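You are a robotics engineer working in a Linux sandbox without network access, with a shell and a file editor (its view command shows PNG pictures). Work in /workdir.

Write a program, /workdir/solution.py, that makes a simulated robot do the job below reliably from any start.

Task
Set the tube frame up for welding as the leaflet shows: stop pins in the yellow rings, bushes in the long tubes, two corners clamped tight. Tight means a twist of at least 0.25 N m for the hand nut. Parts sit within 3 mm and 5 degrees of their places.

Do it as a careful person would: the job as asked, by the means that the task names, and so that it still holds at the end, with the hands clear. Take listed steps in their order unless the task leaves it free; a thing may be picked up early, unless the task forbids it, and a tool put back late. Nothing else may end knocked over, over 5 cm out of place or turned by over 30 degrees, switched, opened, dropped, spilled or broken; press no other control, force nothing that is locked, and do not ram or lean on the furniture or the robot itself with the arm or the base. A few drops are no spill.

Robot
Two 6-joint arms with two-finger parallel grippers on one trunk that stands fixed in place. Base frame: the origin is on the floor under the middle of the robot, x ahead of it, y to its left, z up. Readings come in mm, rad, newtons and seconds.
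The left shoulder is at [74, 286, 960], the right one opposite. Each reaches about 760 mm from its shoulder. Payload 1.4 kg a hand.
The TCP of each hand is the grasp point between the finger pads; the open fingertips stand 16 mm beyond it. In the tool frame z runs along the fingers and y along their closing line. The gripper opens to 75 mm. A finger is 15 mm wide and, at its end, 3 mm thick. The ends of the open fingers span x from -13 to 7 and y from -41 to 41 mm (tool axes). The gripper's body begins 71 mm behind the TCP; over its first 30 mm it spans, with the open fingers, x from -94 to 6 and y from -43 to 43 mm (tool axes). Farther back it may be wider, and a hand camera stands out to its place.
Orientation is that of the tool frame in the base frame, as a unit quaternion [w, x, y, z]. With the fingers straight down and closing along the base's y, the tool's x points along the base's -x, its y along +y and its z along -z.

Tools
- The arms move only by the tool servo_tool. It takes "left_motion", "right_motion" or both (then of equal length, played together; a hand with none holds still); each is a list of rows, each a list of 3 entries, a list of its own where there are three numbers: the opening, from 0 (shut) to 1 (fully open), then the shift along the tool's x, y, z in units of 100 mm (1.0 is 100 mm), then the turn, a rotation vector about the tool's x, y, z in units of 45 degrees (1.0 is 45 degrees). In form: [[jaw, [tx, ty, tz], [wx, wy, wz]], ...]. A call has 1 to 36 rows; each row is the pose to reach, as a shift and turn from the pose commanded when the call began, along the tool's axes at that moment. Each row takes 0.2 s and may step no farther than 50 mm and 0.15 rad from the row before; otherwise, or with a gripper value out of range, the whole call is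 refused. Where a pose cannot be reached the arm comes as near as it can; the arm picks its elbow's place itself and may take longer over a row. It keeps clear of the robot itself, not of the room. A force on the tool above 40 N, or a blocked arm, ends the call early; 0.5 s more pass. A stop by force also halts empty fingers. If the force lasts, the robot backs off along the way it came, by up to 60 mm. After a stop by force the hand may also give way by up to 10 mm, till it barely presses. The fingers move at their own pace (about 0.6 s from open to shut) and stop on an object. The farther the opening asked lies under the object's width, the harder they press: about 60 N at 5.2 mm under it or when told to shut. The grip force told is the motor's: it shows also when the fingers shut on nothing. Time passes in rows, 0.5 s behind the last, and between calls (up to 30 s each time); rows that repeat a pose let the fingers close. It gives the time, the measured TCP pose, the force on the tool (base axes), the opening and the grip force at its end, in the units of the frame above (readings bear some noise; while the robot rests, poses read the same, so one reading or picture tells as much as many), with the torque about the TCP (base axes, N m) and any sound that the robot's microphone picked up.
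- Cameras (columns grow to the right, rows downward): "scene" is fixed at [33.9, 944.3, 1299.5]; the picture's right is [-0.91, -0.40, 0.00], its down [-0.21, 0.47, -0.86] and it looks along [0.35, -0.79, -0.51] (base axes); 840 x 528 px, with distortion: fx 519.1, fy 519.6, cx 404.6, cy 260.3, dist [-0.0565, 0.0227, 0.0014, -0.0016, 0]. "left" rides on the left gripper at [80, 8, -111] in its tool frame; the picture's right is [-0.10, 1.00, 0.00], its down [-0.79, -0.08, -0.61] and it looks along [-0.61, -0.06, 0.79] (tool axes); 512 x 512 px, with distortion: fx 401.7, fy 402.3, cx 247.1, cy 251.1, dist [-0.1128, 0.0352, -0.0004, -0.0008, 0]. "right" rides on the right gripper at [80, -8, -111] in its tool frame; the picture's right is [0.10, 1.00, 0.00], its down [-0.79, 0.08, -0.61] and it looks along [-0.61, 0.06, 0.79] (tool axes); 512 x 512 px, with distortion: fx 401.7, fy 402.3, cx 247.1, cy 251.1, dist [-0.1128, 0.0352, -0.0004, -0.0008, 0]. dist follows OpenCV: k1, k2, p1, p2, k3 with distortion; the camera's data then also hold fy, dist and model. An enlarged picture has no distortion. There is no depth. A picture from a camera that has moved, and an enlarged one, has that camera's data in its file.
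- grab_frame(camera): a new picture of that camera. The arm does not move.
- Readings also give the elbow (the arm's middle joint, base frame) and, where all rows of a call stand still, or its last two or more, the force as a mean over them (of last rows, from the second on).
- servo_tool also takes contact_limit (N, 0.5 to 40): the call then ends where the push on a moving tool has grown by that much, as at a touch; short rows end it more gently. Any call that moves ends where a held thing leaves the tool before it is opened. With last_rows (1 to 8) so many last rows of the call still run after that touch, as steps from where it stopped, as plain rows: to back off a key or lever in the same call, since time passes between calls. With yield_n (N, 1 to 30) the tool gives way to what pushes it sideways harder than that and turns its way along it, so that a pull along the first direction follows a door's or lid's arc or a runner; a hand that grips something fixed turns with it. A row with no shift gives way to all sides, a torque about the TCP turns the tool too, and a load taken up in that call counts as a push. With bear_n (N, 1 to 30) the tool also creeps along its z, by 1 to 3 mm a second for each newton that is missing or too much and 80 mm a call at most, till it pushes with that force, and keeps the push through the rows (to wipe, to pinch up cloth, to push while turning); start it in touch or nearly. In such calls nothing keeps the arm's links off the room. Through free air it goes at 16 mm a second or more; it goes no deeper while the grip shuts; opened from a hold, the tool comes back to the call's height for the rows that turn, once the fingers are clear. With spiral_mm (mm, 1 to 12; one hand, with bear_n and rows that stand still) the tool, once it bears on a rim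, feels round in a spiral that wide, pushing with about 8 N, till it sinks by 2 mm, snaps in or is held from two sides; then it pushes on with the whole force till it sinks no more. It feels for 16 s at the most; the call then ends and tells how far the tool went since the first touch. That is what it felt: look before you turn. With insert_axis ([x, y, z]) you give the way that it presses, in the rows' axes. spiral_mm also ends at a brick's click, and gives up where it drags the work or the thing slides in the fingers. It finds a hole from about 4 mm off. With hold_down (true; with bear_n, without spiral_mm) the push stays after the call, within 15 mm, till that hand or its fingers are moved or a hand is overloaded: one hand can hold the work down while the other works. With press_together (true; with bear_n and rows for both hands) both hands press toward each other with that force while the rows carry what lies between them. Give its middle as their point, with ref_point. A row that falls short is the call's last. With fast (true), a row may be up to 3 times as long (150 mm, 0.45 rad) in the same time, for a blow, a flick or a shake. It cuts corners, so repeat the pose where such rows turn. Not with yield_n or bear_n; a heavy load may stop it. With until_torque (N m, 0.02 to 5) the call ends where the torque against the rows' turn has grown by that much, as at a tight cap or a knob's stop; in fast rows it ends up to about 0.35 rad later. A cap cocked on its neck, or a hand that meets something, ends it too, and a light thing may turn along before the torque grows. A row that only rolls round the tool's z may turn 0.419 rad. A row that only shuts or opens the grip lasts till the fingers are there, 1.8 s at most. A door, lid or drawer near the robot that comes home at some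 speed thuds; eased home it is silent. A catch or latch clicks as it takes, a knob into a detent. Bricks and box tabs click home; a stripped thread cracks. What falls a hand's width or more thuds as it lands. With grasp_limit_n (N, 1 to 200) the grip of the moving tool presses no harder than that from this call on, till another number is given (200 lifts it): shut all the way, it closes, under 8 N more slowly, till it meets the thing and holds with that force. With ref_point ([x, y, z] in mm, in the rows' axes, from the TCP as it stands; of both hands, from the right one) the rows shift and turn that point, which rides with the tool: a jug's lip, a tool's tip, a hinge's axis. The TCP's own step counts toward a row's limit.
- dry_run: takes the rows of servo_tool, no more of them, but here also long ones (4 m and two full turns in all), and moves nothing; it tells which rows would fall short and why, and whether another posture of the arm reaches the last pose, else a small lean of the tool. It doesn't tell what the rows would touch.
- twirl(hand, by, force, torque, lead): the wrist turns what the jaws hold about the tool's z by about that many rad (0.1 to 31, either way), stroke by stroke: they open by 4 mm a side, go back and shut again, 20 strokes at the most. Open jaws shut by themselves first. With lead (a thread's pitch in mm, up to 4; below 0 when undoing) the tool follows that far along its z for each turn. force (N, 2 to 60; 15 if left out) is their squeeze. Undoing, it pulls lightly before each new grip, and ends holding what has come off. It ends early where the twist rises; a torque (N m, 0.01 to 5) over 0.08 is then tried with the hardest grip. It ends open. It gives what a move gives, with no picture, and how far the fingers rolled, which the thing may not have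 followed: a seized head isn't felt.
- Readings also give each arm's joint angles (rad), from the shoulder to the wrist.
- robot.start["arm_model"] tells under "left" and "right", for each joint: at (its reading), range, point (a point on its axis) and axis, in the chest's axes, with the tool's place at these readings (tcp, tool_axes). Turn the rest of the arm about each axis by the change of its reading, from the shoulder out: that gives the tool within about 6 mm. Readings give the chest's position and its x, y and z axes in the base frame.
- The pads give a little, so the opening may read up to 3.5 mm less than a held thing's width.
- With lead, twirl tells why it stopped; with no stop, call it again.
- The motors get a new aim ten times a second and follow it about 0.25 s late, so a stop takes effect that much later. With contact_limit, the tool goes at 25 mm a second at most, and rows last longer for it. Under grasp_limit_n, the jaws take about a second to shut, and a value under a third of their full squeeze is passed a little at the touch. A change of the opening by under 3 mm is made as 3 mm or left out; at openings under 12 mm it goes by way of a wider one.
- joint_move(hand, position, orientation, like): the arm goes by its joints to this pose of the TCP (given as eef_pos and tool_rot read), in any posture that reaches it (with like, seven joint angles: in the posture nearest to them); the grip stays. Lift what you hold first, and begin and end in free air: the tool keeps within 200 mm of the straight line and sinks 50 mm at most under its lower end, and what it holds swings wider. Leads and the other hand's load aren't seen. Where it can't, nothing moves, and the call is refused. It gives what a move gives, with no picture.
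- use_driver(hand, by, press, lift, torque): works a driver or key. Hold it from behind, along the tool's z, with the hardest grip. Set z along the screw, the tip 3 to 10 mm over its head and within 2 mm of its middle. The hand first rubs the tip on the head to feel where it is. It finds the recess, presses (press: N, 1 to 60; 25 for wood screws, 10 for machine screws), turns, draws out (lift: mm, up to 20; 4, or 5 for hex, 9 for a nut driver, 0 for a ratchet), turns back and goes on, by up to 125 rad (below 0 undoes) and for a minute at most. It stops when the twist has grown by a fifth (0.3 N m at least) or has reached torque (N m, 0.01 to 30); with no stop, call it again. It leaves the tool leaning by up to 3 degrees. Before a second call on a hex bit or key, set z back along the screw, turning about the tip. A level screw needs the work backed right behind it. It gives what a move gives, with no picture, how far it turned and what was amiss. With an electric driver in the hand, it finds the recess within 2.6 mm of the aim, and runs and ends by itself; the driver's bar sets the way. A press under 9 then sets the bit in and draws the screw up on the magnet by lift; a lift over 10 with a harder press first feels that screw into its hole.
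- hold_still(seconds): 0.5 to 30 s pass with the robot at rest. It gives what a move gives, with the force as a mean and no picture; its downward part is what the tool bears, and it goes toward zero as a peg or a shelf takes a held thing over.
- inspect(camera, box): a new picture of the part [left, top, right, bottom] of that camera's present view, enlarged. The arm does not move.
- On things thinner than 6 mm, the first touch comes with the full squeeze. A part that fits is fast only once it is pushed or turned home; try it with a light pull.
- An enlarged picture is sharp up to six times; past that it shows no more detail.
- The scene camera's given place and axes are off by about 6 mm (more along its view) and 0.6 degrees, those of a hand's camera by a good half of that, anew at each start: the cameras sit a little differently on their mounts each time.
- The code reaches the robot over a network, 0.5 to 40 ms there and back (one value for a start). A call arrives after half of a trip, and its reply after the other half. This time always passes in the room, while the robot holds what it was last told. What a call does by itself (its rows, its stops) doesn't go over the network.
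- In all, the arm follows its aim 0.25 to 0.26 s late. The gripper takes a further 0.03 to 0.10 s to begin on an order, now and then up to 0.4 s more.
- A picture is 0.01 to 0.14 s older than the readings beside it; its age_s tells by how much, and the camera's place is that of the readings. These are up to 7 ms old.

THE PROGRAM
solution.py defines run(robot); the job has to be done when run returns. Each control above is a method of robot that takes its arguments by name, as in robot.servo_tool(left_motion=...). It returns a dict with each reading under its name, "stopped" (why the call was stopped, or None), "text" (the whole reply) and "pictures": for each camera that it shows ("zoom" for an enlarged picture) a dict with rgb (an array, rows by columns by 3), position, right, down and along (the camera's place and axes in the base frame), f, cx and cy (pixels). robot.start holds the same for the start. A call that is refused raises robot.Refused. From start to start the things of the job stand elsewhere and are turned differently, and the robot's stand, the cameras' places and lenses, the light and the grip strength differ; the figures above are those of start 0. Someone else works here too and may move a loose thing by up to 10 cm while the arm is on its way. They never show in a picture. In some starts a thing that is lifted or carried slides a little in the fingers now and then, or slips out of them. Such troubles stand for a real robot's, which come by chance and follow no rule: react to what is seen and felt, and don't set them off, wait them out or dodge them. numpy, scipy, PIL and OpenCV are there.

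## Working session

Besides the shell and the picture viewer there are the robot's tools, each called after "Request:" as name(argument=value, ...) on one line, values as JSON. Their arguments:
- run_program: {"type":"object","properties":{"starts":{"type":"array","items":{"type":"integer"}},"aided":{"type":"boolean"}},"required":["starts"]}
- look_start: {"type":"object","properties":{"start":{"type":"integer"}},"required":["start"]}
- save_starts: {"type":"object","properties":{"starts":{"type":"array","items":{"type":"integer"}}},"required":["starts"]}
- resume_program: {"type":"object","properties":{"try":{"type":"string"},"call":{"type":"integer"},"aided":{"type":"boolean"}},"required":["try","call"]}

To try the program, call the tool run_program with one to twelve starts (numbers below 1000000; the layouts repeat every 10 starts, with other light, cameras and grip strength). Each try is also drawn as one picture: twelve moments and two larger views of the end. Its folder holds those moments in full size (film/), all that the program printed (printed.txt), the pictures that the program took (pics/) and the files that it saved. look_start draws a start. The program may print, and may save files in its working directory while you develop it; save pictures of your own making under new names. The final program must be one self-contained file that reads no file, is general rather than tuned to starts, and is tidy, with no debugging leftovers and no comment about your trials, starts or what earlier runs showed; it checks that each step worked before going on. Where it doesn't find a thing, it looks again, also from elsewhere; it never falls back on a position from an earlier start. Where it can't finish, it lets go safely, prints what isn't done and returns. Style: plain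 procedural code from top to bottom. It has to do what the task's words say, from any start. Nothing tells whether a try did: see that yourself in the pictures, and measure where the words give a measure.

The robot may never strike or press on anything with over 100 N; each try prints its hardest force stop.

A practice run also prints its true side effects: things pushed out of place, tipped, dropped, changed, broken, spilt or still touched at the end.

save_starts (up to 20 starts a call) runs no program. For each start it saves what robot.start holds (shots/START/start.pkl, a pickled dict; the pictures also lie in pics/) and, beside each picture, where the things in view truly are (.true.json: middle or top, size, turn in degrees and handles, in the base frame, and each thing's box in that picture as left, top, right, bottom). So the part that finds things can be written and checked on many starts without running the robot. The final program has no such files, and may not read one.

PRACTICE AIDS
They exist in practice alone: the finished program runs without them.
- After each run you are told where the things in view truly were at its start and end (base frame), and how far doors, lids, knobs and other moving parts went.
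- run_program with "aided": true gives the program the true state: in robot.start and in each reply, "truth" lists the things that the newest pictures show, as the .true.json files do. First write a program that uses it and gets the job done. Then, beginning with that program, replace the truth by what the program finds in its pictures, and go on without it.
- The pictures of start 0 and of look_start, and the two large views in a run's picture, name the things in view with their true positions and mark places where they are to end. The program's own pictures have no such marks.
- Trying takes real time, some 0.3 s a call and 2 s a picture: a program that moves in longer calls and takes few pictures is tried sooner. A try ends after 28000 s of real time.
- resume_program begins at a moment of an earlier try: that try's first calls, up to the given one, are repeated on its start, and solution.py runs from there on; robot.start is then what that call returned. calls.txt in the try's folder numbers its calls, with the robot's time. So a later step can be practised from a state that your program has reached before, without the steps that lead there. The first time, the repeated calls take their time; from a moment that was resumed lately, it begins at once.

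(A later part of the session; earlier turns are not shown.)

```bash
cd /workdir; ls; wc -l src/*.py; cat src/p0*.py src/p1*.py src/p2*.py
```

```text
build.py
dbg.py
exp_head.py
fake.py
fit3.py
kin.py
lib.py
mont.py
old
pics
q.sh
r.py
runs
shots
solution.py
src
st0.pkl
st1.pkl
st1b.pkl
start0
t10.py
t11.py
t12.py
t13.py
t20.py
t21.py
t22.py
t23.py
t24.py
t25.py
t26.py
t3.py
t30.py
t31.py
t32.py
t33.py
t4.py
t5.py
t6.py
t7.py
t8.py
t9.py
v.sh
vis0.py
   67 src/p0_head.py
  104 src/p1_arm.py
   80 src/p2_shapes.py
  208 src/p3_see.py
  120 src/p4_fit.py
  148 src/p5_search.py
  160 src/p6_plan.py
  204 src/p7_move.py
  143 src/p8_look.py
  344 src/p9_job.py
 1578 total
"""Set a tube frame up for welding on a hole plate, with two soft arms and their hand cameras.

Lengths are in mm, angles in rad unless they are named degrees, poses are 4 x 4 matrices.
The world frame lies in the middle of the plate's top, x away from the robot, y along the plate.
"""
import itertools

import cv2
import numpy as np
from scipy.optimize import least_squares
from scipy.spatial.transform import Rotation

DEG = np.pi / 180
X, Y, Z = np.eye(3)
STATE = {}


# ---------------------------------------------------------------- poses

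def turn(vector):
    vector = np.asarray(vector, float)
    T = np.tile(np.eye(4), vector.shape[:-1] + (1, 1))
    T[..., :3, :3] = Rotation.from_rotvec(vector.reshape(-1, 3)).as_matrix().reshape(vector.shape + (3,))
    return T


def spin(axis, angle):
    return turn(np.multiply.outer(angle, axis))


def shift(vector):
    vector = np.asarray(vector, float)
    T = np.tile(np.eye(4), vector.shape[:-1] + (1, 1))
    T[..., :3, 3] = vector
    return T


def inverse(T):
    return np.linalg.inv(T)


def carry(T, points):
    return np.asarray(points, float) @ np.swapaxes(T[..., :3, :3], -1, -2) + T[..., None, :3, 3]


def pose_of(step):
    return shift(step[..., :3]) @ turn(step[..., 3:])


def step_of(T):
    rotation = Rotation.from_matrix(T[..., :3, :3].reshape(-1, 3, 3)).as_rotvec()
    return np.concatenate([T[..., :3, 3], rotation.reshape(T.shape[:-2] + (3,))], -1)


def length(vectors):
    return np.linalg.norm(vectors, axis=-1)


def yaw_of(T):
    return np.arctan2(T[1, 0], T[0, 0])


def downward(place, yaw, lean=0.0):
    """Tool pose with the fingers down, leaning towards the direction yaw, the camera behind them."""
    return shift(place) @ spin(Z, yaw) @ spin(Y, np.pi - lean)


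# ---------------------------------------------------------------- the arm's model

SIDE = {'left': 1, 'right': -1}
LOWEST = np.array([-2.58, -1.535, 0.26, -1.535, 0.035, -2.059])
HIGHEST = np.array([2.58, 2.059, 3.054, 1.535, 3.106, 2.059])
UPPER_ARM, FOREARM, ELBOW_CRANK = 264.0, np.hypot(245, 60), np.arctan2(60, 245)
FRICTION_LAG = np.array([0.2, 0.7, 0.38, 0.25, 0.38, 0.33]) * DEG
MOUNT = {'left': pose_of(np.array([80, 8, -111, -0.4962, -0.5473, 1.6018])),
         'right': pose_of(np.array([80, -8, -111, -0.5333, -0.4835, 1.4155]))}
# Rows: joint offsets, sag per N m, play along the drive, play under weight, camera mount, shoulder.
ERROR_MEAN = np.array([[0, .8, 0, 1.4, 0, 0], [0, .05, -.02, .44, .11, 0], [-.18, -.05, -.02, -.02, -.05, -.02],
                       [0, 0, 0, .1, .16, 0], [0, 0, 0, 0, 0, 0], [0, 0, 0, 0, -.9, 0]]) * DEG
ERROR_SPREAD = np.array([[.01, .8, .8, 3, 1.5, 4], [0, .05, .05, .25, .2, 0], [.08, .06, .05, .05, .05, .05],
                         [0, 0, 0, .15, .15, 0], [2.2 / DEG, 2.2 / DEG, 4.5 / DEG, .3, .3, .3], [30 / DEG] * 3 + [.3, .35, 8]]) * DEG


def shoulder(hand):
    return shift([60, 300 * SIDE[hand], 960])


def chain(q):
    """The frames behind the joints 2 to 5, and the tool's, seen from the shoulder."""
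    upper = spin(Z, q[..., 0]) @ shift([20, 0, 0]) @ spin(Y, q[..., 1])
    fore = upper @ shift([0, 0, UPPER_ARM]) @ spin(Y, q[..., 2] - np.pi / 2)
    pitch = fore @ shift([245, 0, 60]) @ spin(Y, q[..., 3] - np.pi / 2)
    wrist = pitch @ shift([0, 0, -74]) @ spin(X, np.pi / 2 - q[..., 4])
    return upper, fore, pitch, wrist, wrist @ spin(Z, -q[..., 5]) @ spin(Y, np.pi) @ shift([44, 0, 166.3])


def unchain(T):
    """Joint angles for tool poses seen from the shoulder; beyond reach the elbow comes out straight."""
    x, y, z = T[..., :3, 0], T[..., :3, 1], T[..., :3, 2]
    wrist = T[..., :3, 3] - 44 * x - 166.3 * z
    q1 = np.arctan2(wrist[..., 1], wrist[..., 0])
    c, s = np.cos(q1), np.sin(q1)
    pitch = np.arctan2(z[..., 0] * c + z[..., 1] * s, -z[..., 2])
    q5 = np.arccos(np.clip(z[..., 1] * c - z[..., 0] * s, -1, 1))
    axis = np.stack([np.cos(pitch) * c, np.cos(pitch) * s, np.sin(pitch)], -1)
    q6 = np.arctan2((y * axis).sum(-1), -(x * axis).sum(-1))
    out, up = length(wrist[..., :2]) - 20 - 74 * np.sin(pitch), wrist[..., 2] + 74 * np.cos(pitch)
    bend = np.arccos(np.clip((out ** 2 + up ** 2 - UPPER_ARM ** 2 - FOREARM ** 2) / (2 * UPPER_ARM * FOREARM), -1, 1))
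    q2 = np.arctan2(out, up) - np.arctan2(FOREARM * np.sin(bend), UPPER_ARM + FOREARM * np.cos(bend))
    q3 = bend + ELBOW_CRANK
    return np.stack([q1, q2, q3, np.pi - pitch - q2 - q3, q5, q6], -1)


def weight_torques(q):
    """What the arm's own weight puts on each joint, less its usual value, in N m."""
    frames = chain(q)
    a, b, c, d, _ = (T[..., :3, 3] for T in frames)
    masses = [(1, (a + b) / 2, 1.0), (2, b, 0.5), (2, (b + c) / 2, 0.7), (3, c, 0.4), (4, d, 0.4),
              (4, d + 70 * frames[4][..., :3, 2], 0.7)]
    torques = np.zeros(q.shape) - [0, 10, 4.7, 0, 0, 0]
    for joint, T in enumerate(frames[:4], 1):
        axis = T[..., :3, 1] if joint < 4 else -T[..., :3, 0]
        for link, middle, kg in masses:
            if link >= joint:
                torques[..., joint] += (np.cross(middle - T[..., :3, 3], -9.81e-3 * kg * Z) * axis).sum(-1)
    return torques


def joint_errors(errors, torques, drive):
    return errors[0] + errors[1] * torques + errors[2] * drive + errors[3] * np.tanh(torques / 0.1)


def arm_base(hand, errors):
    return STATE['floor'] @ shoulder(hand) @ pose_of(errors[5])


def true_tool(hand, q, drive=0.0):
    """Where the tool truly is when the motors read q; drive is the way each motor last pushed."""
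    errors = STATE[hand]['errors']
    return arm_base(hand, errors) @ chain(q + joint_errors(errors, weight_torques(q), drive))[-1]


def joints_for(hand, T, drive=0.0):
    errors = STATE[hand]['errors']
    q = unchain(inverse(arm_base(hand, errors)) @ T)
    return q - joint_errors(errors, weight_torques(q - errors[0]), drive)


def crowding(hand, T):
    """By how much the hand's camera comes too near to the arm's own shoulder."""
    camera = T[..., :3, 3] + T[..., :3, :3] @ [95, 0, -125]
    return np.maximum(0, 100 - length(camera[..., :2] - arm_base(hand, STATE[hand]['errors'])[:2, 3]))


def strain(hand, T):
    """What a tool pose costs: nothing well within the joints' ranges, more towards their ends, infinite beyond."""
    errors = STATE[hand]['errors']
    q = unchain(inverse(arm_base(hand, errors)) @ T) - errors[0]
    slack = np.minimum(np.minimum(q - LOWEST, HIGHEST - q).min(-1), (q[..., 2] - ELBOW_CRANK) / 3)
    return np.where((slack > 0.06) & (crowding(hand, T) == 0), (np.maximum(0, 0.22 - slack) / 0.12) ** 2, np.inf)


def slopes(q):
    """How the tool moves along and about its own axes with each joint."""
    return step_of(inverse(chain(q)[-1]) @ chain(q + 1e-5 * np.eye(6))[-1]).T / 1e-5


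def mount(hand):
    return MOUNT[hand] @ pose_of(STATE[hand]['errors'][4])


# ---------------------------------------------------------------- shapes

TABLE = -34.0
TALLEST = TABLE + 41
GRID = np.array([(x, y, 0) for x in range(-100, 101, 50) for y in range(-150, 151, 50)], float)
RINGED = np.array([(abs(x), abs(y)) in ((50, 150), (100, 100)) for x, y, _ in GRID])
STUDS = np.array([(50, -100, 0), (-50, 100, 0)], float)
STUD_TOP, PITCH = 60.0, 1.5
BRIGHT = np.ones(3) / 3


def circle(radius, z, count=32):
    angle = np.arange(count) * 2 * np.pi / count
    return np.stack([radius * np.cos(angle), radius * np.sin(angle), np.full(count, float(z))], 1)


def lathe(*profile):
    return np.vstack([circle(radius, z) for radius, z in profile])


def box(xs, ys, zs):
    return np.array(list(itertools.product(xs, ys, zs)), float)


def tube_shape(half, holed):
    """A mitred square tube along x, its long side towards +y. Faces run anticlockwise seen from outside."""
    top = np.array([(half, 12.5, 12.5), (-half, 12.5, 12.5), (25 - half, -12.5, 12.5), (half - 25, -12.5, 12.5)])
    bottom = top * [1, 1, -1]
    faces = [(top, Z), (np.array([top[1], top[0], bottom[0], bottom[1]]), Y),
             (np.array([top[3], top[2], bottom[2], bottom[3]]), -Y)]
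    faces += [(circle(8, 12.5)[::-1], Z)] * holed
    return dict(solids=[np.vstack([top, bottom])], faces=faces, tint=None, hue=None, period=360,
                rests=[(0, 12.5), (90, 12.5), (-90, 12.5)])


def nut_solids():
    lobe = lathe((8, -3), (8, 13), (7, 14)) + [13, 0, 0]
    return [lathe((11, -15), (11, -3)), lathe((18.3, -3), (18.3, 13), (12, 15))] + list(
        carry(spin(Z, np.arange(6) * np.pi / 3), lobe))


def leaflet_shape():
    edge, rise = box((0,), (-211, 211), (0,)), np.array([150, 0, 260])
    strips = [np.vstack([edge + rise * k / 20, edge + rise * (k + 1) / 20]) for k in range(20)]
    return dict(solids=strips, seen=[np.vstack([edge, edge + rise])], faces=[], tint=BRIGHT, period=360, rests=[(0, 6)])


# solids are convex; tint weighs the colours so that the part stands out from its surroundings; faces are brighter
# than what borders them when they look up; rests are (roll in degrees, height of the origin); period is the turn,
# in degrees, after which the upright part looks the same; shank is the length that sinks into a hole.
SHAPES = {
    'pin': dict(solids=[lathe((6.4, -20.5), (7.85, -18), (7.85, -1.5)), lathe((12, -1.5), (12, 16.5), (9.5, 20.5))],
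                faces=[], tint=-np.array([.15, .25, .6]), hue=None, period=0, shank=19,
                rests=[(0, 20.5), (90, 12), (180, 20.5)]),
    'bush': dict(solids=[lathe((6.4, -19), (7.85, -16.5), (7.85, 4)), lathe((12, 4), (12, 18), (11, 19))],
                 faces=[(circle(4, 19)[::-1], Z)], tint=np.array([.5, .5, -1]), hue=43, period=0, shank=23,
                 rests=[(0, 19), (79, 11), (180, 19)]),
    'washer': dict(solids=[lathe((13, -4.5), (13, 4.5))], tint=None, hue=None, period=0, rests=[(0, 4.5)],
                   faces=[(circle(13, 4.05), Z), (circle(5.2, 4.5)[::-1], Z)]),
    'bar': dict(solids=[box((-50, 50), (-11, 11), (-7, 7))], faces=[(circle(5.6, 7)[::-1], Z)],
                tint=np.array([1., -1, 0]), hue=22, period=180, rests=[(0, 7), (90, 11)]),
    'nut': dict(solids=nut_solids(), faces=[], tint=np.array([1., -1, 0]), hue=2, period=60,
                rests=[(0, 15), (180, 15)]),
    'long tube': tube_shape(137, True),
    'short tube': tube_shape(87, False),
    'rack': dict(solids=[box((-117, 117), (-45, 45), (-15, 15))], extras=[box((-137, 137), (-13, 13), (-5,))],
                 faces=[], tint=np.array([-1., 0, 1]), hue=213, period=180, rests=[(0, 15)]),
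    'leaflet': leaflet_shape(),
}

# A finger's cross-sections from its tip: tool z, its back edge's x, its thickness. Its front edge lies at x = 7.
FINGER = np.array([(16, -5, 3), (9, -13, 3.5), (1, -20, 5), (-12, -30, 6.5), (-31, -45, 13), (-43, -58, 19),
                   (-52, -75, 23), (-56, -95, 24), (-70, -95, 26)], float)


def finger_solids(width):
    slices = [box((back, 7), (width / 2, width / 2 + thick), (z,)) for z, back, thick in FINGER]
    return [np.vstack(pair) * [1, side, 1] for side in (1, -1) for pair in zip(slices, slices[1:])]
```

```bash
cd /workdir; cat src/p3*.py src/p4*.py src/p5*.py
```

```text
# ---------------------------------------------------------------- pictures

def make_view(hand, picture, q, drive, width):
    """A picture without distortion, with the camera's pose and the mask of what the hand itself hides."""
    rgb = picture['rgb'].astype(np.float32)
    K = np.array([[picture['f'], 0, picture['cx']], [0, picture.get('fy', picture['f']), picture['cy']], [0, 0, 1]])
    free = np.ones(rgb.shape[:2], np.uint8)
    if 'dist' in picture:
        wider = K + [[0, 0, 24], [0, 0, 24], [0, 0, 0]]
        maps = cv2.initUndistortRectifyMap(K, np.array(picture['dist']), None, wider, (560, 560), cv2.CV_32FC1)
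        rgb = cv2.remap(rgb, *maps, cv2.INTER_CUBIC, borderMode=cv2.BORDER_REPLICATE)
        free, K = cv2.remap(free, *maps, cv2.INTER_NEAREST), wider
    view = dict(hand=hand, rgb=cv2.GaussianBlur(rgb, (0, 0), 0.7), K=K, q=q, drive=drive, width=width, frame=free)
    place_view(view)
    return view


def place_view(view):
    hand = view['hand']
    view['camera'] = true_tool(hand, view['q'], view['drive']) @ mount(hand)
    hidden = 1 - view['frame']
    for solid in finger_solids(view['width']) + [box((-95, 8), (-65, 65), (-80, -68))]:
        corners = pixels(view, solid, mount(hand))
        cv2.fillConvexPoly(hidden, cv2.convexHull(np.round(corners).astype(np.int32)), 1)
    grow = 2 * round(view['K'][0, 0] / 130) + 1
    view['free'] = 1 - cv2.dilate(hidden, np.ones((grow, grow), np.uint8), borderValue=1)


def pixels(view, points, camera=None):
    camera = view['camera'] if camera is None else camera
    seen = (points - camera[:3, 3]) @ camera[:3, :3] @ view['K'].T
    return seen[..., :2] / np.maximum(seen[..., 2:], 5)


def on_plane(view, uv, z, camera=None):
    camera = view['camera'] if camera is None else camera
    rays = np.c_[uv, np.ones(len(uv))] @ inverse(view['K']).T @ camera[:3, :3].T
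    return camera[:3, 3] + rays * (z - camera[2, 3]) / np.minimum(rays[:, 2:], -1e-3)


def sample(image, uv, mode=cv2.INTER_LINEAR):
    if not uv.size:
        return np.zeros(uv.shape[:-1] + image.shape[2:])
    flat = np.clip(uv, -9, 9999).astype(np.float32).reshape(-1, uv.shape[-2], 2)
    return cv2.remap(image, flat, None, mode).reshape(uv.shape[:-1] + image.shape[2:])


def visible(view, uv):
    return sample(view['free'], uv, cv2.INTER_NEAREST) > 0


def steepest(profiles, offsets, liking=1.0):
    """Where each profile falls most steeply, between its samples, and how steeply."""
    fall = -np.gradient(profiles, offsets, axis=-1)
    best = (fall * liking)[..., 1:-1].argmax(-1)[..., None] + 1
    before, peak, after = (np.take_along_axis(fall, best + k, -1)[..., 0] for k in (-1, 0, 1))
    between = np.clip(0.5 * (after - before) / np.maximum(2 * peak - before - after, 1e-6), -0.5, 0.5)
    return offsets[best[..., 0]] + between * (offsets[1] - offsets[0]), peak


# ---------------------------------------------------------------- the plate, and the arms' errors from it

def dark_spots(view):
    """Middles of round dark spots, and whether yellow surrounds each."""
    rgb = view['rgb']
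    grey = rgb @ BRIGHT
    ground = cv2.morphologyEx(grey, cv2.MORPH_CLOSE, np.ones((51, 51), np.uint8))
    yellow = rgb[..., :2].min(2) - rgb[..., 2] > 0.35 * rgb.max(2) + 10
    spots = []
    for border in cv2.findContours(((grey < 0.6 * ground) & ~yellow).astype(np.uint8), cv2.RETR_LIST,
                                   cv2.CHAIN_APPROX_NONE)[0]:
        area = cv2.contourArea(border)
        if not 50 < area < 4000 or not view['free'][border[:, 0, 1], border[:, 0, 0]].all():
            continue
        (u, v), (wide, high), angle = cv2.fitEllipse(border)
        if abs(area / (np.pi * wide * high / 4) - 1) < 0.08 and min(wide, high) > 0.25 * max(wide, high):
            around = cv2.ellipse2Poly((int(u), int(v)), (int(wide * .7), int(high * .7)), int(angle), 0, 360, 20)
            around = around.clip(0, len(grey) - 1)
            if not yellow[int(v), int(u)]:
                spots.append((u, v, yellow[around[:, 1], around[:, 0]].mean() > 0.5))
    spots = np.array(spots).reshape(-1, 3)
    return spots[:, :2], spots[:, 2] > 0


def camera_from(view, uv, points, camera, spread):
    """The camera pose that shows the points at uv, and the weight of that finding, about the tool's point."""
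    tool = camera @ inverse(mount(view['hand']))
    scale = spread * np.array([1, 1, 1, 0.004, 0.004, 0.004])

    def moved(step):
        return tool @ pose_of(step * scale) @ mount(view['hand'])

    found = least_squares(lambda step: np.r_[(pixels(view, points, moved(step)) - uv).ravel() / 0.25, step],
                          np.zeros(6), loss='soft_l1', f_scale=2)
    return moved(found.x), inverse(found.jac.T @ found.jac) * np.outer(scale, scale)


def match_holes(view):
    """The camera's pose from the plate's holes and rings when the arm's errors are still unknown."""
    uv, ringed = dark_spots(view)
    if ringed.sum() < 2 or len(uv) < 10:
        return None
    spots = on_plane(view, uv, 0)
    steps = (spots[:, None] - spots).reshape(-1, 3)
    steps = steps[abs(length(steps) - 50) < 9]
    if len(steps) < 10:
        return None
    yaw = np.angle(np.exp(4j * np.arctan2(steps[:, 1], steps[:, 0])).sum()) / 4
    camera = spin(Z, -yaw) @ view['camera']
    camera[2, 3] *= 50 / np.median(length(steps))

    def misses(spots):
        return length(spots[..., None, :] - GRID) + 50 * (ringed[:, None] != RINGED)

    spots = on_plane(view, uv, 0, camera)
    slides = (GRID[RINGED] - spots[ringed, None]).reshape(-1, 3)
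    scores = np.maximum(0, 1 - (misses(spots + slides[:, None]).min(2) / 15) ** 2) @ (1 + 2 * ringed)
    camera = shift(slides[np.argmax(scores - length(slides) / 30)]) @ camera
    for tolerance in (14, 8, 4, 2):
        miss = misses(on_plane(view, uv, 0, camera))
        good = miss.min(1) < tolerance
        if good.sum() < 9:
            return None
        camera = camera_from(view, uv[good], GRID[miss.argmin(1)[good]], camera, 30)[0]
    return camera if (good & ringed).sum() >= 2 else None


def measure_holes(view, camera, reach):
    """The exact middles in the picture of the holes and rings that show whole, and which they are."""
    offsets = np.arange(-reach, reach + 0.01, 0.2)
    rim = circle(1, 0)
    radii = np.where(RINGED, 15.5, 8.0)[:, None, None, None] + offsets[:, None]
    uv = pixels(view, GRID[:, None, None] + rim[:, None] * radii, camera)
    colours = sample(view['rgb'], uv, cv2.INTER_CUBIC)
    found, slope = steepest(np.where(RINGED[:, None, None], colours @ [.5, .5, -1], -colours @ BRIGHT), offsets)
    usable = visible(view, uv).all(2) & (slope > 3)
    basis = np.c_[rim[:, :2], np.ones(len(rim))]
    holes, middles = [], []
    for hole in np.flatnonzero(usable.mean(1) > 0.75):
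        weight = usable[hole] * 1.0
        for _ in range(6):
            fit = np.linalg.lstsq(basis * weight[:, None], found[hole] * weight, rcond=None)[0]
            miss = found[hole] - basis @ fit
            weight = usable[hole] / np.sqrt(1 + (miss / 0.2) ** 2)
        if (usable[hole] & (abs(miss) < 0.4)).mean() > 0.75 and abs(fit[2]) < 0.5:
            holes.append(hole)
            middles.append(GRID[hole] + [fit[0], fit[1], 0])
    return pixels(view, np.reshape(middles, (-1, 3)), camera), GRID[holes]


def sight_plate(view, camera, spread):
    """Set the view's camera by the plate's holes. Gives that as evidence on the arm's errors, or None."""
    guess = camera
    for reach in (3.5, 1.6):
        uv, holes = measure_holes(view, camera, reach)
        if len(holes) < 3:
            return None
        camera, doubt = camera_from(view, uv, holes, guess, 3)
    if np.median(length(pixels(view, holes, camera) - uv)) > 0.6:
        return None
    view['camera'] = camera_from(view, uv, holes, guess, spread)[0]
    doubt = doubt + np.diag([0.3, 0.3, 0.2, 0.0012, 0.0012, 0.0012]) ** 2
    return view['q'], view['drive'], camera, inverse(np.linalg.cholesky(doubt))


def calibrate(hand):
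    arm = STATE[hand]
    q, drive, cameras, weights = (np.array(column) for column in zip(*arm['sightings']))
    torques = weight_torques(q)

    def misses(scaled):
        errors = ERROR_MEAN + scaled.reshape(6, 6) * ERROR_SPREAD
        tools = arm_base(hand, errors) @ chain(q + joint_errors(errors, torques, drive))[-1]
        steps = step_of(inverse(tools) @ cameras @ inverse(MOUNT[hand] @ pose_of(errors[4])))
        return np.r_[(weights @ steps[..., None]).ravel(), scaled]

    start = (arm['errors'] - ERROR_MEAN) / np.maximum(ERROR_SPREAD, 1e-9)
    found = least_squares(misses, start.ravel(), loss='soft_l1', f_scale=2.5, ftol=1e-4)
    arm['errors'] = ERROR_MEAN + found.x.reshape(6, 6) * ERROR_SPREAD
    return np.median(abs(found.fun[:-36]))


def rough_plate(views):
    """The plate's middle from the yellow rings in the views, good to a few centimetres."""
    rings = [on_plane(view, uv[ringed], 0) for view in views for uv, ringed in [dark_spots(view)]]
    rings = np.vstack(rings)
    if len(rings) < 4:
        return None
    middles = (rings[:, None] - GRID[RINGED]).reshape(-1, 3)
    miss = length(rings[:, None] - GRID[RINGED] - middles[:, None, None]).min(2)
    return middles[np.maximum(0, 1 - (miss / 40) ** 2).sum(1).argmax()]


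def learn_errors(hand, views):
    sightings = STATE[hand]['sightings']
    for view in sorted(views, key=lambda view: -dark_spots(view)[1].sum()):
        place_view(view)
        camera = match_holes(view)
        sighting = None if camera is None and not sightings else sight_plate(
            view, view['camera'] if camera is None else camera, 3)
        if sighting:
            sightings.append(sighting)
            calibrate(hand)
    for view in views:
        place_view(view)
    return len(sightings) >= 5 and calibrate(hand) < 1.5


# ---------------------------------------------------------------- heights of the scene

CORNER, CELLS = np.array([-450.0, -800.0]), (1600, 950)


def part(kind, T, **more):
    return dict(kind=kind, T=T, placed=False, **more)


def solids_of(thing):
    return [carry(thing['T'], solid) for solid in SHAPES[thing['kind']]['solids']]


def raise_to(heights, solid):
    corners = np.round((solid[:, :2] - CORNER) * 16).astype(np.int32)
    cv2.fillConvexPoly(heights, cv2.convexHull(corners), float(solid[:, 2].max()), shift=4)


def height_map(things, without=()):
    """The height of whatever stands at each square millimetre."""
    solids = [box((-127.5, 127.5), (-177.5, 177.5), (0,))] + [circle(5, STUD_TOP) + stud for stud in STUDS]
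    solids.append(carry(STATE['floor'], box((-200, 172), (-400, 400), (842,))))
    for thing in things:
        if not any(thing is other for other in without):
            solids += solids_of(thing) + [carry(thing['T'], extra) for extra in SHAPES[thing['kind']].get('extras', [])]
    heights = np.full(CELLS, TABLE, np.float32)
    for solid in sorted(solids, key=lambda solid: solid[:, 2].max()):
        raise_to(heights, solid)
    return heights


def height_at(heights, points):
    cells = (points[..., :2] - CORNER + 0.5).astype(int)
    return heights[cells[..., 1].clip(0, CELLS[0] - 1), cells[..., 0].clip(0, CELLS[1] - 1)]


# ---------------------------------------------------------------- finding parts by their outlines

def spread_along(view, loop, spacing):
    """Points at even steps in the picture round a closed loop, and the way the loop runs at each."""
    loop = np.vstack([loop, loop[:1]])
    runs = np.diff(pixels(view, loop), axis=0)
    ends = np.r_[0, np.cumsum(length(runs) + 1e-6)]
    at = np.linspace(0, ends[-1], int(np.clip(ends[-1] / spacing, 10, 160)), endpoint=False) + 0.01
    points = np.stack([np.interp(at, ends, column) for column in loop.T], 1)
    runs = runs[np.searchsorted(ends, at).clip(1, len(runs)) - 1]
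    return points, np.stack([runs[:, 1], -runs[:, 0]], 1) / (length(runs)[:, None] + 1e-9)


def outline(view, kind, T, heights=None):
    """Points on the part's edges as the view shows them, their outward normals and the tint that falls there."""
    shape = SHAPES[kind]
    spacing = max(2.5, view['K'][0, 0] * 2.0 / length(T[:3, 3] - view['camera'][:3, 3]))
    found = []
    if shape['tint'] is not None:
        solids = [carry(T, solid) for solid in shape.get('seen', shape['solids'])]
        flats = [pixels(view, solid).astype(np.float32) for solid in solids]
        orders = [cv2.convexHull(flat, returnPoints=False)[:, 0] for flat in flats]
        for index, (solid, order) in enumerate(zip(solids, orders)):
            points, normals = spread_along(view, solid[order], spacing)
            beside, keep = pixels(view, points) + normals, np.ones(len(points), bool)
            for other in range(len(solids)):
                if other != index:
                    corners = flats[other][orders[other]]
                    runs, to = np.roll(corners, -1, 0) - corners, beside[:, None] - corners
                    keep &= (runs[:, 0] * to[..., 1] - runs[:, 1] * to[..., 0] < 0).any(1)
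            found.append((points[keep], normals[keep], np.tile(shape['tint'], (keep.sum(), 1))))
    for loop, normal in shape['faces']:
        if T[2, :3] @ normal > 0.6 and (view['camera'][:3, 3] - T[:3, 3]) @ T[:3, :3] @ normal > 0:
            points, normals = spread_along(view, carry(T, loop), spacing)
            found.append((points, -normals, np.tile(BRIGHT, (len(points), 1))))
    if not found:
        return np.zeros((0, 3)), np.zeros((0, 2)), np.zeros((0, 3)), 0.0
    points, normals, tints = (np.vstack(column) for column in zip(*found))
    keep = visible(view, pixels(view, points)) & ((points - view['camera'][:3, 3]) @ view['camera'][:3, 2] > 30)
    if heights is not None:
        towards = view['camera'][:3, 3] - points
        sight = points[:, None] + (towards / length(towards)[:, None])[:, None] * np.arange(2, 80, 3)[:, None]
        keep &= (sight[..., 2] > height_at(heights, sight) - 0.5).all(1)
    return points[keep], normals[keep], tints[keep], keep.mean()


def contrast(view, uv, normals, tints, gap):
    """How well the tint drops across the edge at each point: 1 for a clear drop."""
    inner, outer = sample(view['rgb'], uv - gap * normals), sample(view['rgb'], uv + gap * normals)
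    return np.clip(((inner - outer) * tints).sum(-1) / (0.13 * (inner + outer) @ BRIGHT + 3), -0.5, 1)


def match(view, kind, T, heights=None):
    """The share of the outline that lies on sharp edges in the view, and the share of it that the view can show."""
    points, normals, tints, shown = outline(view, kind, T, heights)
    if len(points) < 8:
        return 0.0, 0.0
    uv, gap = pixels(view, points), 1.3 * (view['K'][0, 0] / 400) ** 0.5
    return float(np.mean(contrast(view, uv, normals, tints, gap))), shown


def refine(view, kind, T, frame, spread, heights=None, reaches=(5, 3, 2, 2)):
    """Fit the outline to the edges. spread gives the doubt of T along and about the axes of frame."""
    spread, step, zoom = np.array(spread, float), np.zeros(6), (view['K'][0, 0] / 400) ** 0.7
    start = inverse(frame) @ T
    for reach in reaches:
        points, normals, tints, _ = outline(view, kind, T, heights)
        if len(points) < 8:
            break
        uv, offsets = pixels(view, points), np.linspace(-reach, reach, 21) * zoom
        colours = sample(view['rgb'], uv[:, None] + normals[:, None] * offsets[:, None], cv2.INTER_CUBIC)
        miss, slope = steepest((colours * tints[:, None]).sum(-1), offsets, 1 - 0.5 * (offsets / offsets[-1]) ** 2)
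        trust = np.clip(slope * zoom / (0.05 * colours.mean((1, 2)) + 1), 0, 1) ** 2 * min(1, 30 / len(points)) / 0.1
        nudged = carry(frame @ pose_of((step + 0.01 * np.eye(6)) * spread) @ start @ inverse(T), points)
        effect = ((pixels(view, nudged) - uv) * normals).sum(-1).T / 0.01
        change = np.zeros(6)
        for scale in np.array([1, 0.5, 0.3, 0.2, 0.2]) * reach * zoom:
            weight = trust / (1 + ((miss - effect @ change) / scale) ** 2) ** 2
            change = np.linalg.solve((effect.T * weight) @ effect + np.eye(6), effect.T @ (weight * miss) - step)
        step = step + change
        T = frame @ pose_of(step * spread) @ start
    return T


def radius_of(kind):
    return length(np.vstack(SHAPES[kind]['solids'])[:, :2]).max()


def best_views(views, kind, T, heights, count=3):
    views = [view for view in views if length(view['camera'][:3, 3] - T[:3, 3]) < 700
             and abs(pixels(view, T[None, :3, 3]) - 280).max() < 400]
    worth = np.array([outline(view, kind, T, heights)[3] / length(view['camera'][:3, 3] - T[:3, 3]) ** 2
                      for view in views])
    return [views[index] for index in np.argsort(-worth)[:count] if worth[index] > 0.12 * worth.max()]


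def slide(views, kind, T, offsets, step, heights):
    """The best of the poses that the offsets make of T, and how well it fits all the views."""
    total, count = np.zeros(len(offsets)), 10.0
    for view in views:
        points, normals, tints, _ = outline(view, kind, T, heights)
        if len(points):
            every = slice(None, None, 1 + len(points) // 70)
            uv = pixels(view, points[every] + offsets[:, None])
            gap = max(1.5, 0.8 * step * view['K'][0, 0] / length(view['camera'][:3, 3] - T[:3, 3]))
            total += (contrast(view, uv, normals[every], tints[every], gap) * visible(view, uv)).sum(1)
            count += uv.shape[1]
    return total.max() / count, shift(offsets[total.argmax()]) @ T


def square(radius, step, first=X, second=Y):
    line = np.arange(-round(radius / step), round(radius / step) + 1) * step
    return (line[:, None, None] * first + line[:, None] * second).reshape(-1, 3)


def locate(views, kind, guesses, radius, heights):
    """The part's pose near one of the guesses, each a (bonus, pose), and its score of about 1 for a clear fit."""
    views = best_views(views, kind, guesses[0][1], heights)
    if not views:
        return 0.0, guesses[0][1]
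    slid = sorted(((bonus, *slide(views, kind, T, square(radius, 3), 3, heights)) for bonus, T in guesses),
                  key=lambda found: -found[0] - found[1])
    results = []
    for bonus, _, T in slid[:4]:
        round_part = SHAPES[kind]['period'] == 0 and abs(T[2, 2]) > 0.9
        spread = [2.5, 2.5, 0.7, 1e-4, 1e-4, 1e-4 if round_part else 3 / radius_of(kind)]
        fits = [refine(view, kind, T, shift(T[:3, 3]), spread, heights) for view in views]
        scores, shown = np.array([match(view, kind, fit, heights) for view, fit in zip(views, fits)]).T
        best = fits[np.argmax(scores * np.minimum(shown, 0.7) - 0.03 * np.arange(len(fits)))]
        results.append((bonus + scores @ shown / (shown.sum() + 0.04), bonus, best))
    score, bonus, T = max(results, key=lambda found: found[0])
    return score - bonus, T


def ways_to_rest(kind, spot, yaw, support):
    """Guesses for a part seen at the spot; yaw is known for long parts only. Rare ways have a malus."""
    shape, guesses = SHAPES[kind], []
    rests = shape['rests'] + [(0, shape['rests'][0][1] - shape['shank'])] if 'shank' in shape and support > TABLE \
        else shape['rests']
    for roll, middle in rests:
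        if radius_of(kind) > 40:
            yaws = yaw + np.add.outer([0, np.pi][:shape['period'] // 180], np.array([-4, 0, 4]) / radius_of(kind))
        else:
            yaws = np.arange(0, max(shape['period'], 1) if roll % 180 == 0 else 360, 15) * DEG
        bonus = 0 if roll == 0 or ('shank' in shape and roll < 180) else -0.08
        guesses += [(bonus, shift([*spot[:2], support + middle]) @ spin(Z, angle) @ spin(X, roll * DEG))
                    for angle in yaws.ravel()]
    return guesses


def likeness(rgb, seen, kind):
    """How much each cell of a top view, 3 mm wide, looks like the part."""
    shape, grey = SHAPES[kind], rgb @ BRIGHT
    hue, colourful, _ = cv2.split(cv2.cvtColor(np.maximum(rgb, 1), cv2.COLOR_RGB2HSV))
    if shape['hue'] is not None:
        return np.exp(-(((hue - shape['hue'] + 180) % 360 - 180) / 14) ** 2) * np.clip(colourful * 5 - 1.5, 0, 1)
    kernel = cv2.getStructuringElement(cv2.MORPH_ELLIPSE, (17, 17))
    if kind == 'pin':
        ground = cv2.morphologyEx((grey * seen).astype(np.float32), cv2.MORPH_CLOSE, kernel)
        return np.clip((1 - grey / (ground + 1) - 0.1) / 0.3, 0, 1) * np.clip(4 - colourful * 7, 0, 1)
    ground = cv2.morphologyEx(np.where(seen, grey, 255).astype(np.float32), cv2.MORPH_OPEN, kernel)
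    return np.clip((grey / (ground + 1) - 1.05) / 0.25, 0, 1) * np.clip(3 - colourful * 7, 0, 1)


def likely_spots(views, kind, heights, near, within):
    """Places whose look from above resembles the part, the best first, as (spot, yaw, support)."""
    xs, ys = np.arange(-270, 420, 3.0), np.arange(-690, 690, 3.0)
    cells = np.stack(np.broadcast_arrays(xs, ys[:, None], 0.0), -1)
    size, long_part, peaks = int(radius_of(kind) / 3) + 6, radius_of(kind) > 40, []
    for support in (TABLE, 0.0):
        top = support + (24 if 'shank' in SHAPES[kind] else 2 * SHAPES[kind]['rests'][0][1])
        total, weight = np.zeros(cells.shape[:2]), 0.02
        for view in views:
            uv, ray = pixels(view, cells + top * Z), view['camera'][:3, 3] - cells - top * Z
            seen = visible(view, uv) & (length(ray) < 700)
            if seen.any():
                worth = seen * (300 / length(ray)) ** 3
                total, weight = total + worth * likeness(sample(view['rgb'], uv), seen, kind), weight + worth
        picture = (total / weight).astype(np.float32)
        yaws = np.arange(0, np.pi, 5 / radius_of(kind)) if long_part else np.zeros(1)
        answers = []
        for yaw in yaws:
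            stencil = np.zeros((2 * size + 1,) * 2, np.float32)
            corners = carry(spin(Z, yaw), np.vstack(SHAPES[kind]['solids']))[:, :2] / 3 + size
            cv2.fillConvexPoly(stencil, cv2.convexHull(np.round(corners).astype(np.int32)), 1)
            rim = cv2.dilate(stencil, np.ones((9, 9))) - cv2.dilate(stencil, np.ones((3, 3)))
            stencil = stencil / stencil.sum() - 0.7 * rim / rim.sum()
            if kind == 'washer':
                stencil[size - 1:size + 2, size - 1:size + 2] -= 0.5 / 9
            answers.append(cv2.filter2D(picture, -1, stencil))
        answer = np.max(answers, 0)
        answer *= (abs(height_at(heights, cells) - support) < 8) * (length(cells[..., :2] - near[:2]) < within)
        answer[(cells[..., 0] < -215) | (abs(cells[..., 1]) > 620)] *= 0.4
        for row, column in np.argwhere((answer > 0.1) & (answer == cv2.dilate(answer, np.ones((9, 9))))):
            spot = cells[row, column]
            below = TABLE if support == TABLE else max(height_at(heights, spot + square(9, 9)).clip(max=0))
            peaks.append((answer[row, column], spot, yaws[np.argmax([a[row, column] for a in answers])], below))
    return [peak[1:] for peak in sorted(peaks, key=lambda peak: -peak[0])]


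def discover(views, kind, wanted, near, within):
    """Add up to the wanted number of clear finds of this kind to the things. Gives the doubtful ones, best first."""
    things, doubtful = STATE['things'], []
    heights = height_map(things)
    for spot, yaw, support in likely_spots(views, kind, heights, near, within)[:6 * wanted + 14]:
        if height_at(heights, spot) > support + 8:
            continue
        score, T = locate(views, kind, ways_to_rest(kind, spot, yaw, support), 21, heights)
        thing = part(kind, T, score=score)
        sunk = height_at(heights, T[:3, 3]) - np.vstack(solids_of(thing))[:, 2].min()
        if STATE.get('verbose'): print('   ', kind, round(score, 2), T[:3, 3].round(), round(T[2, 2], 2), round(sunk))  # DBG
        if score < 0.55 or not -4 < sunk < 4 + SHAPES[kind].get('shank', 0):
            continue
        if score < 0.8:
            doubtful.append(thing)
            continue
        things.append(thing)
        heights, wanted = height_map(things), wanted - 1
        if not wanted:
            return []
    return sorted(doubtful, key=lambda thing: -thing['score'])


def find_leaflet(views):
    T = shift([220, 0, TABLE + 6])
    views = best_views(views, 'leaflet', T, None, 6)
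    for radius, step, yaws in ((130, 12, np.arange(-28, 29, 4)), (12, 3, np.arange(-3, 4))):
        score, T = max((slide(views, 'leaflet', T @ spin(Z, yaw * DEG), square(radius, step), step, None)
                        for yaw in yaws), key=lambda found: found[0])
    return [part('leaflet', T, score=score)] if score > 0.4 else []
```

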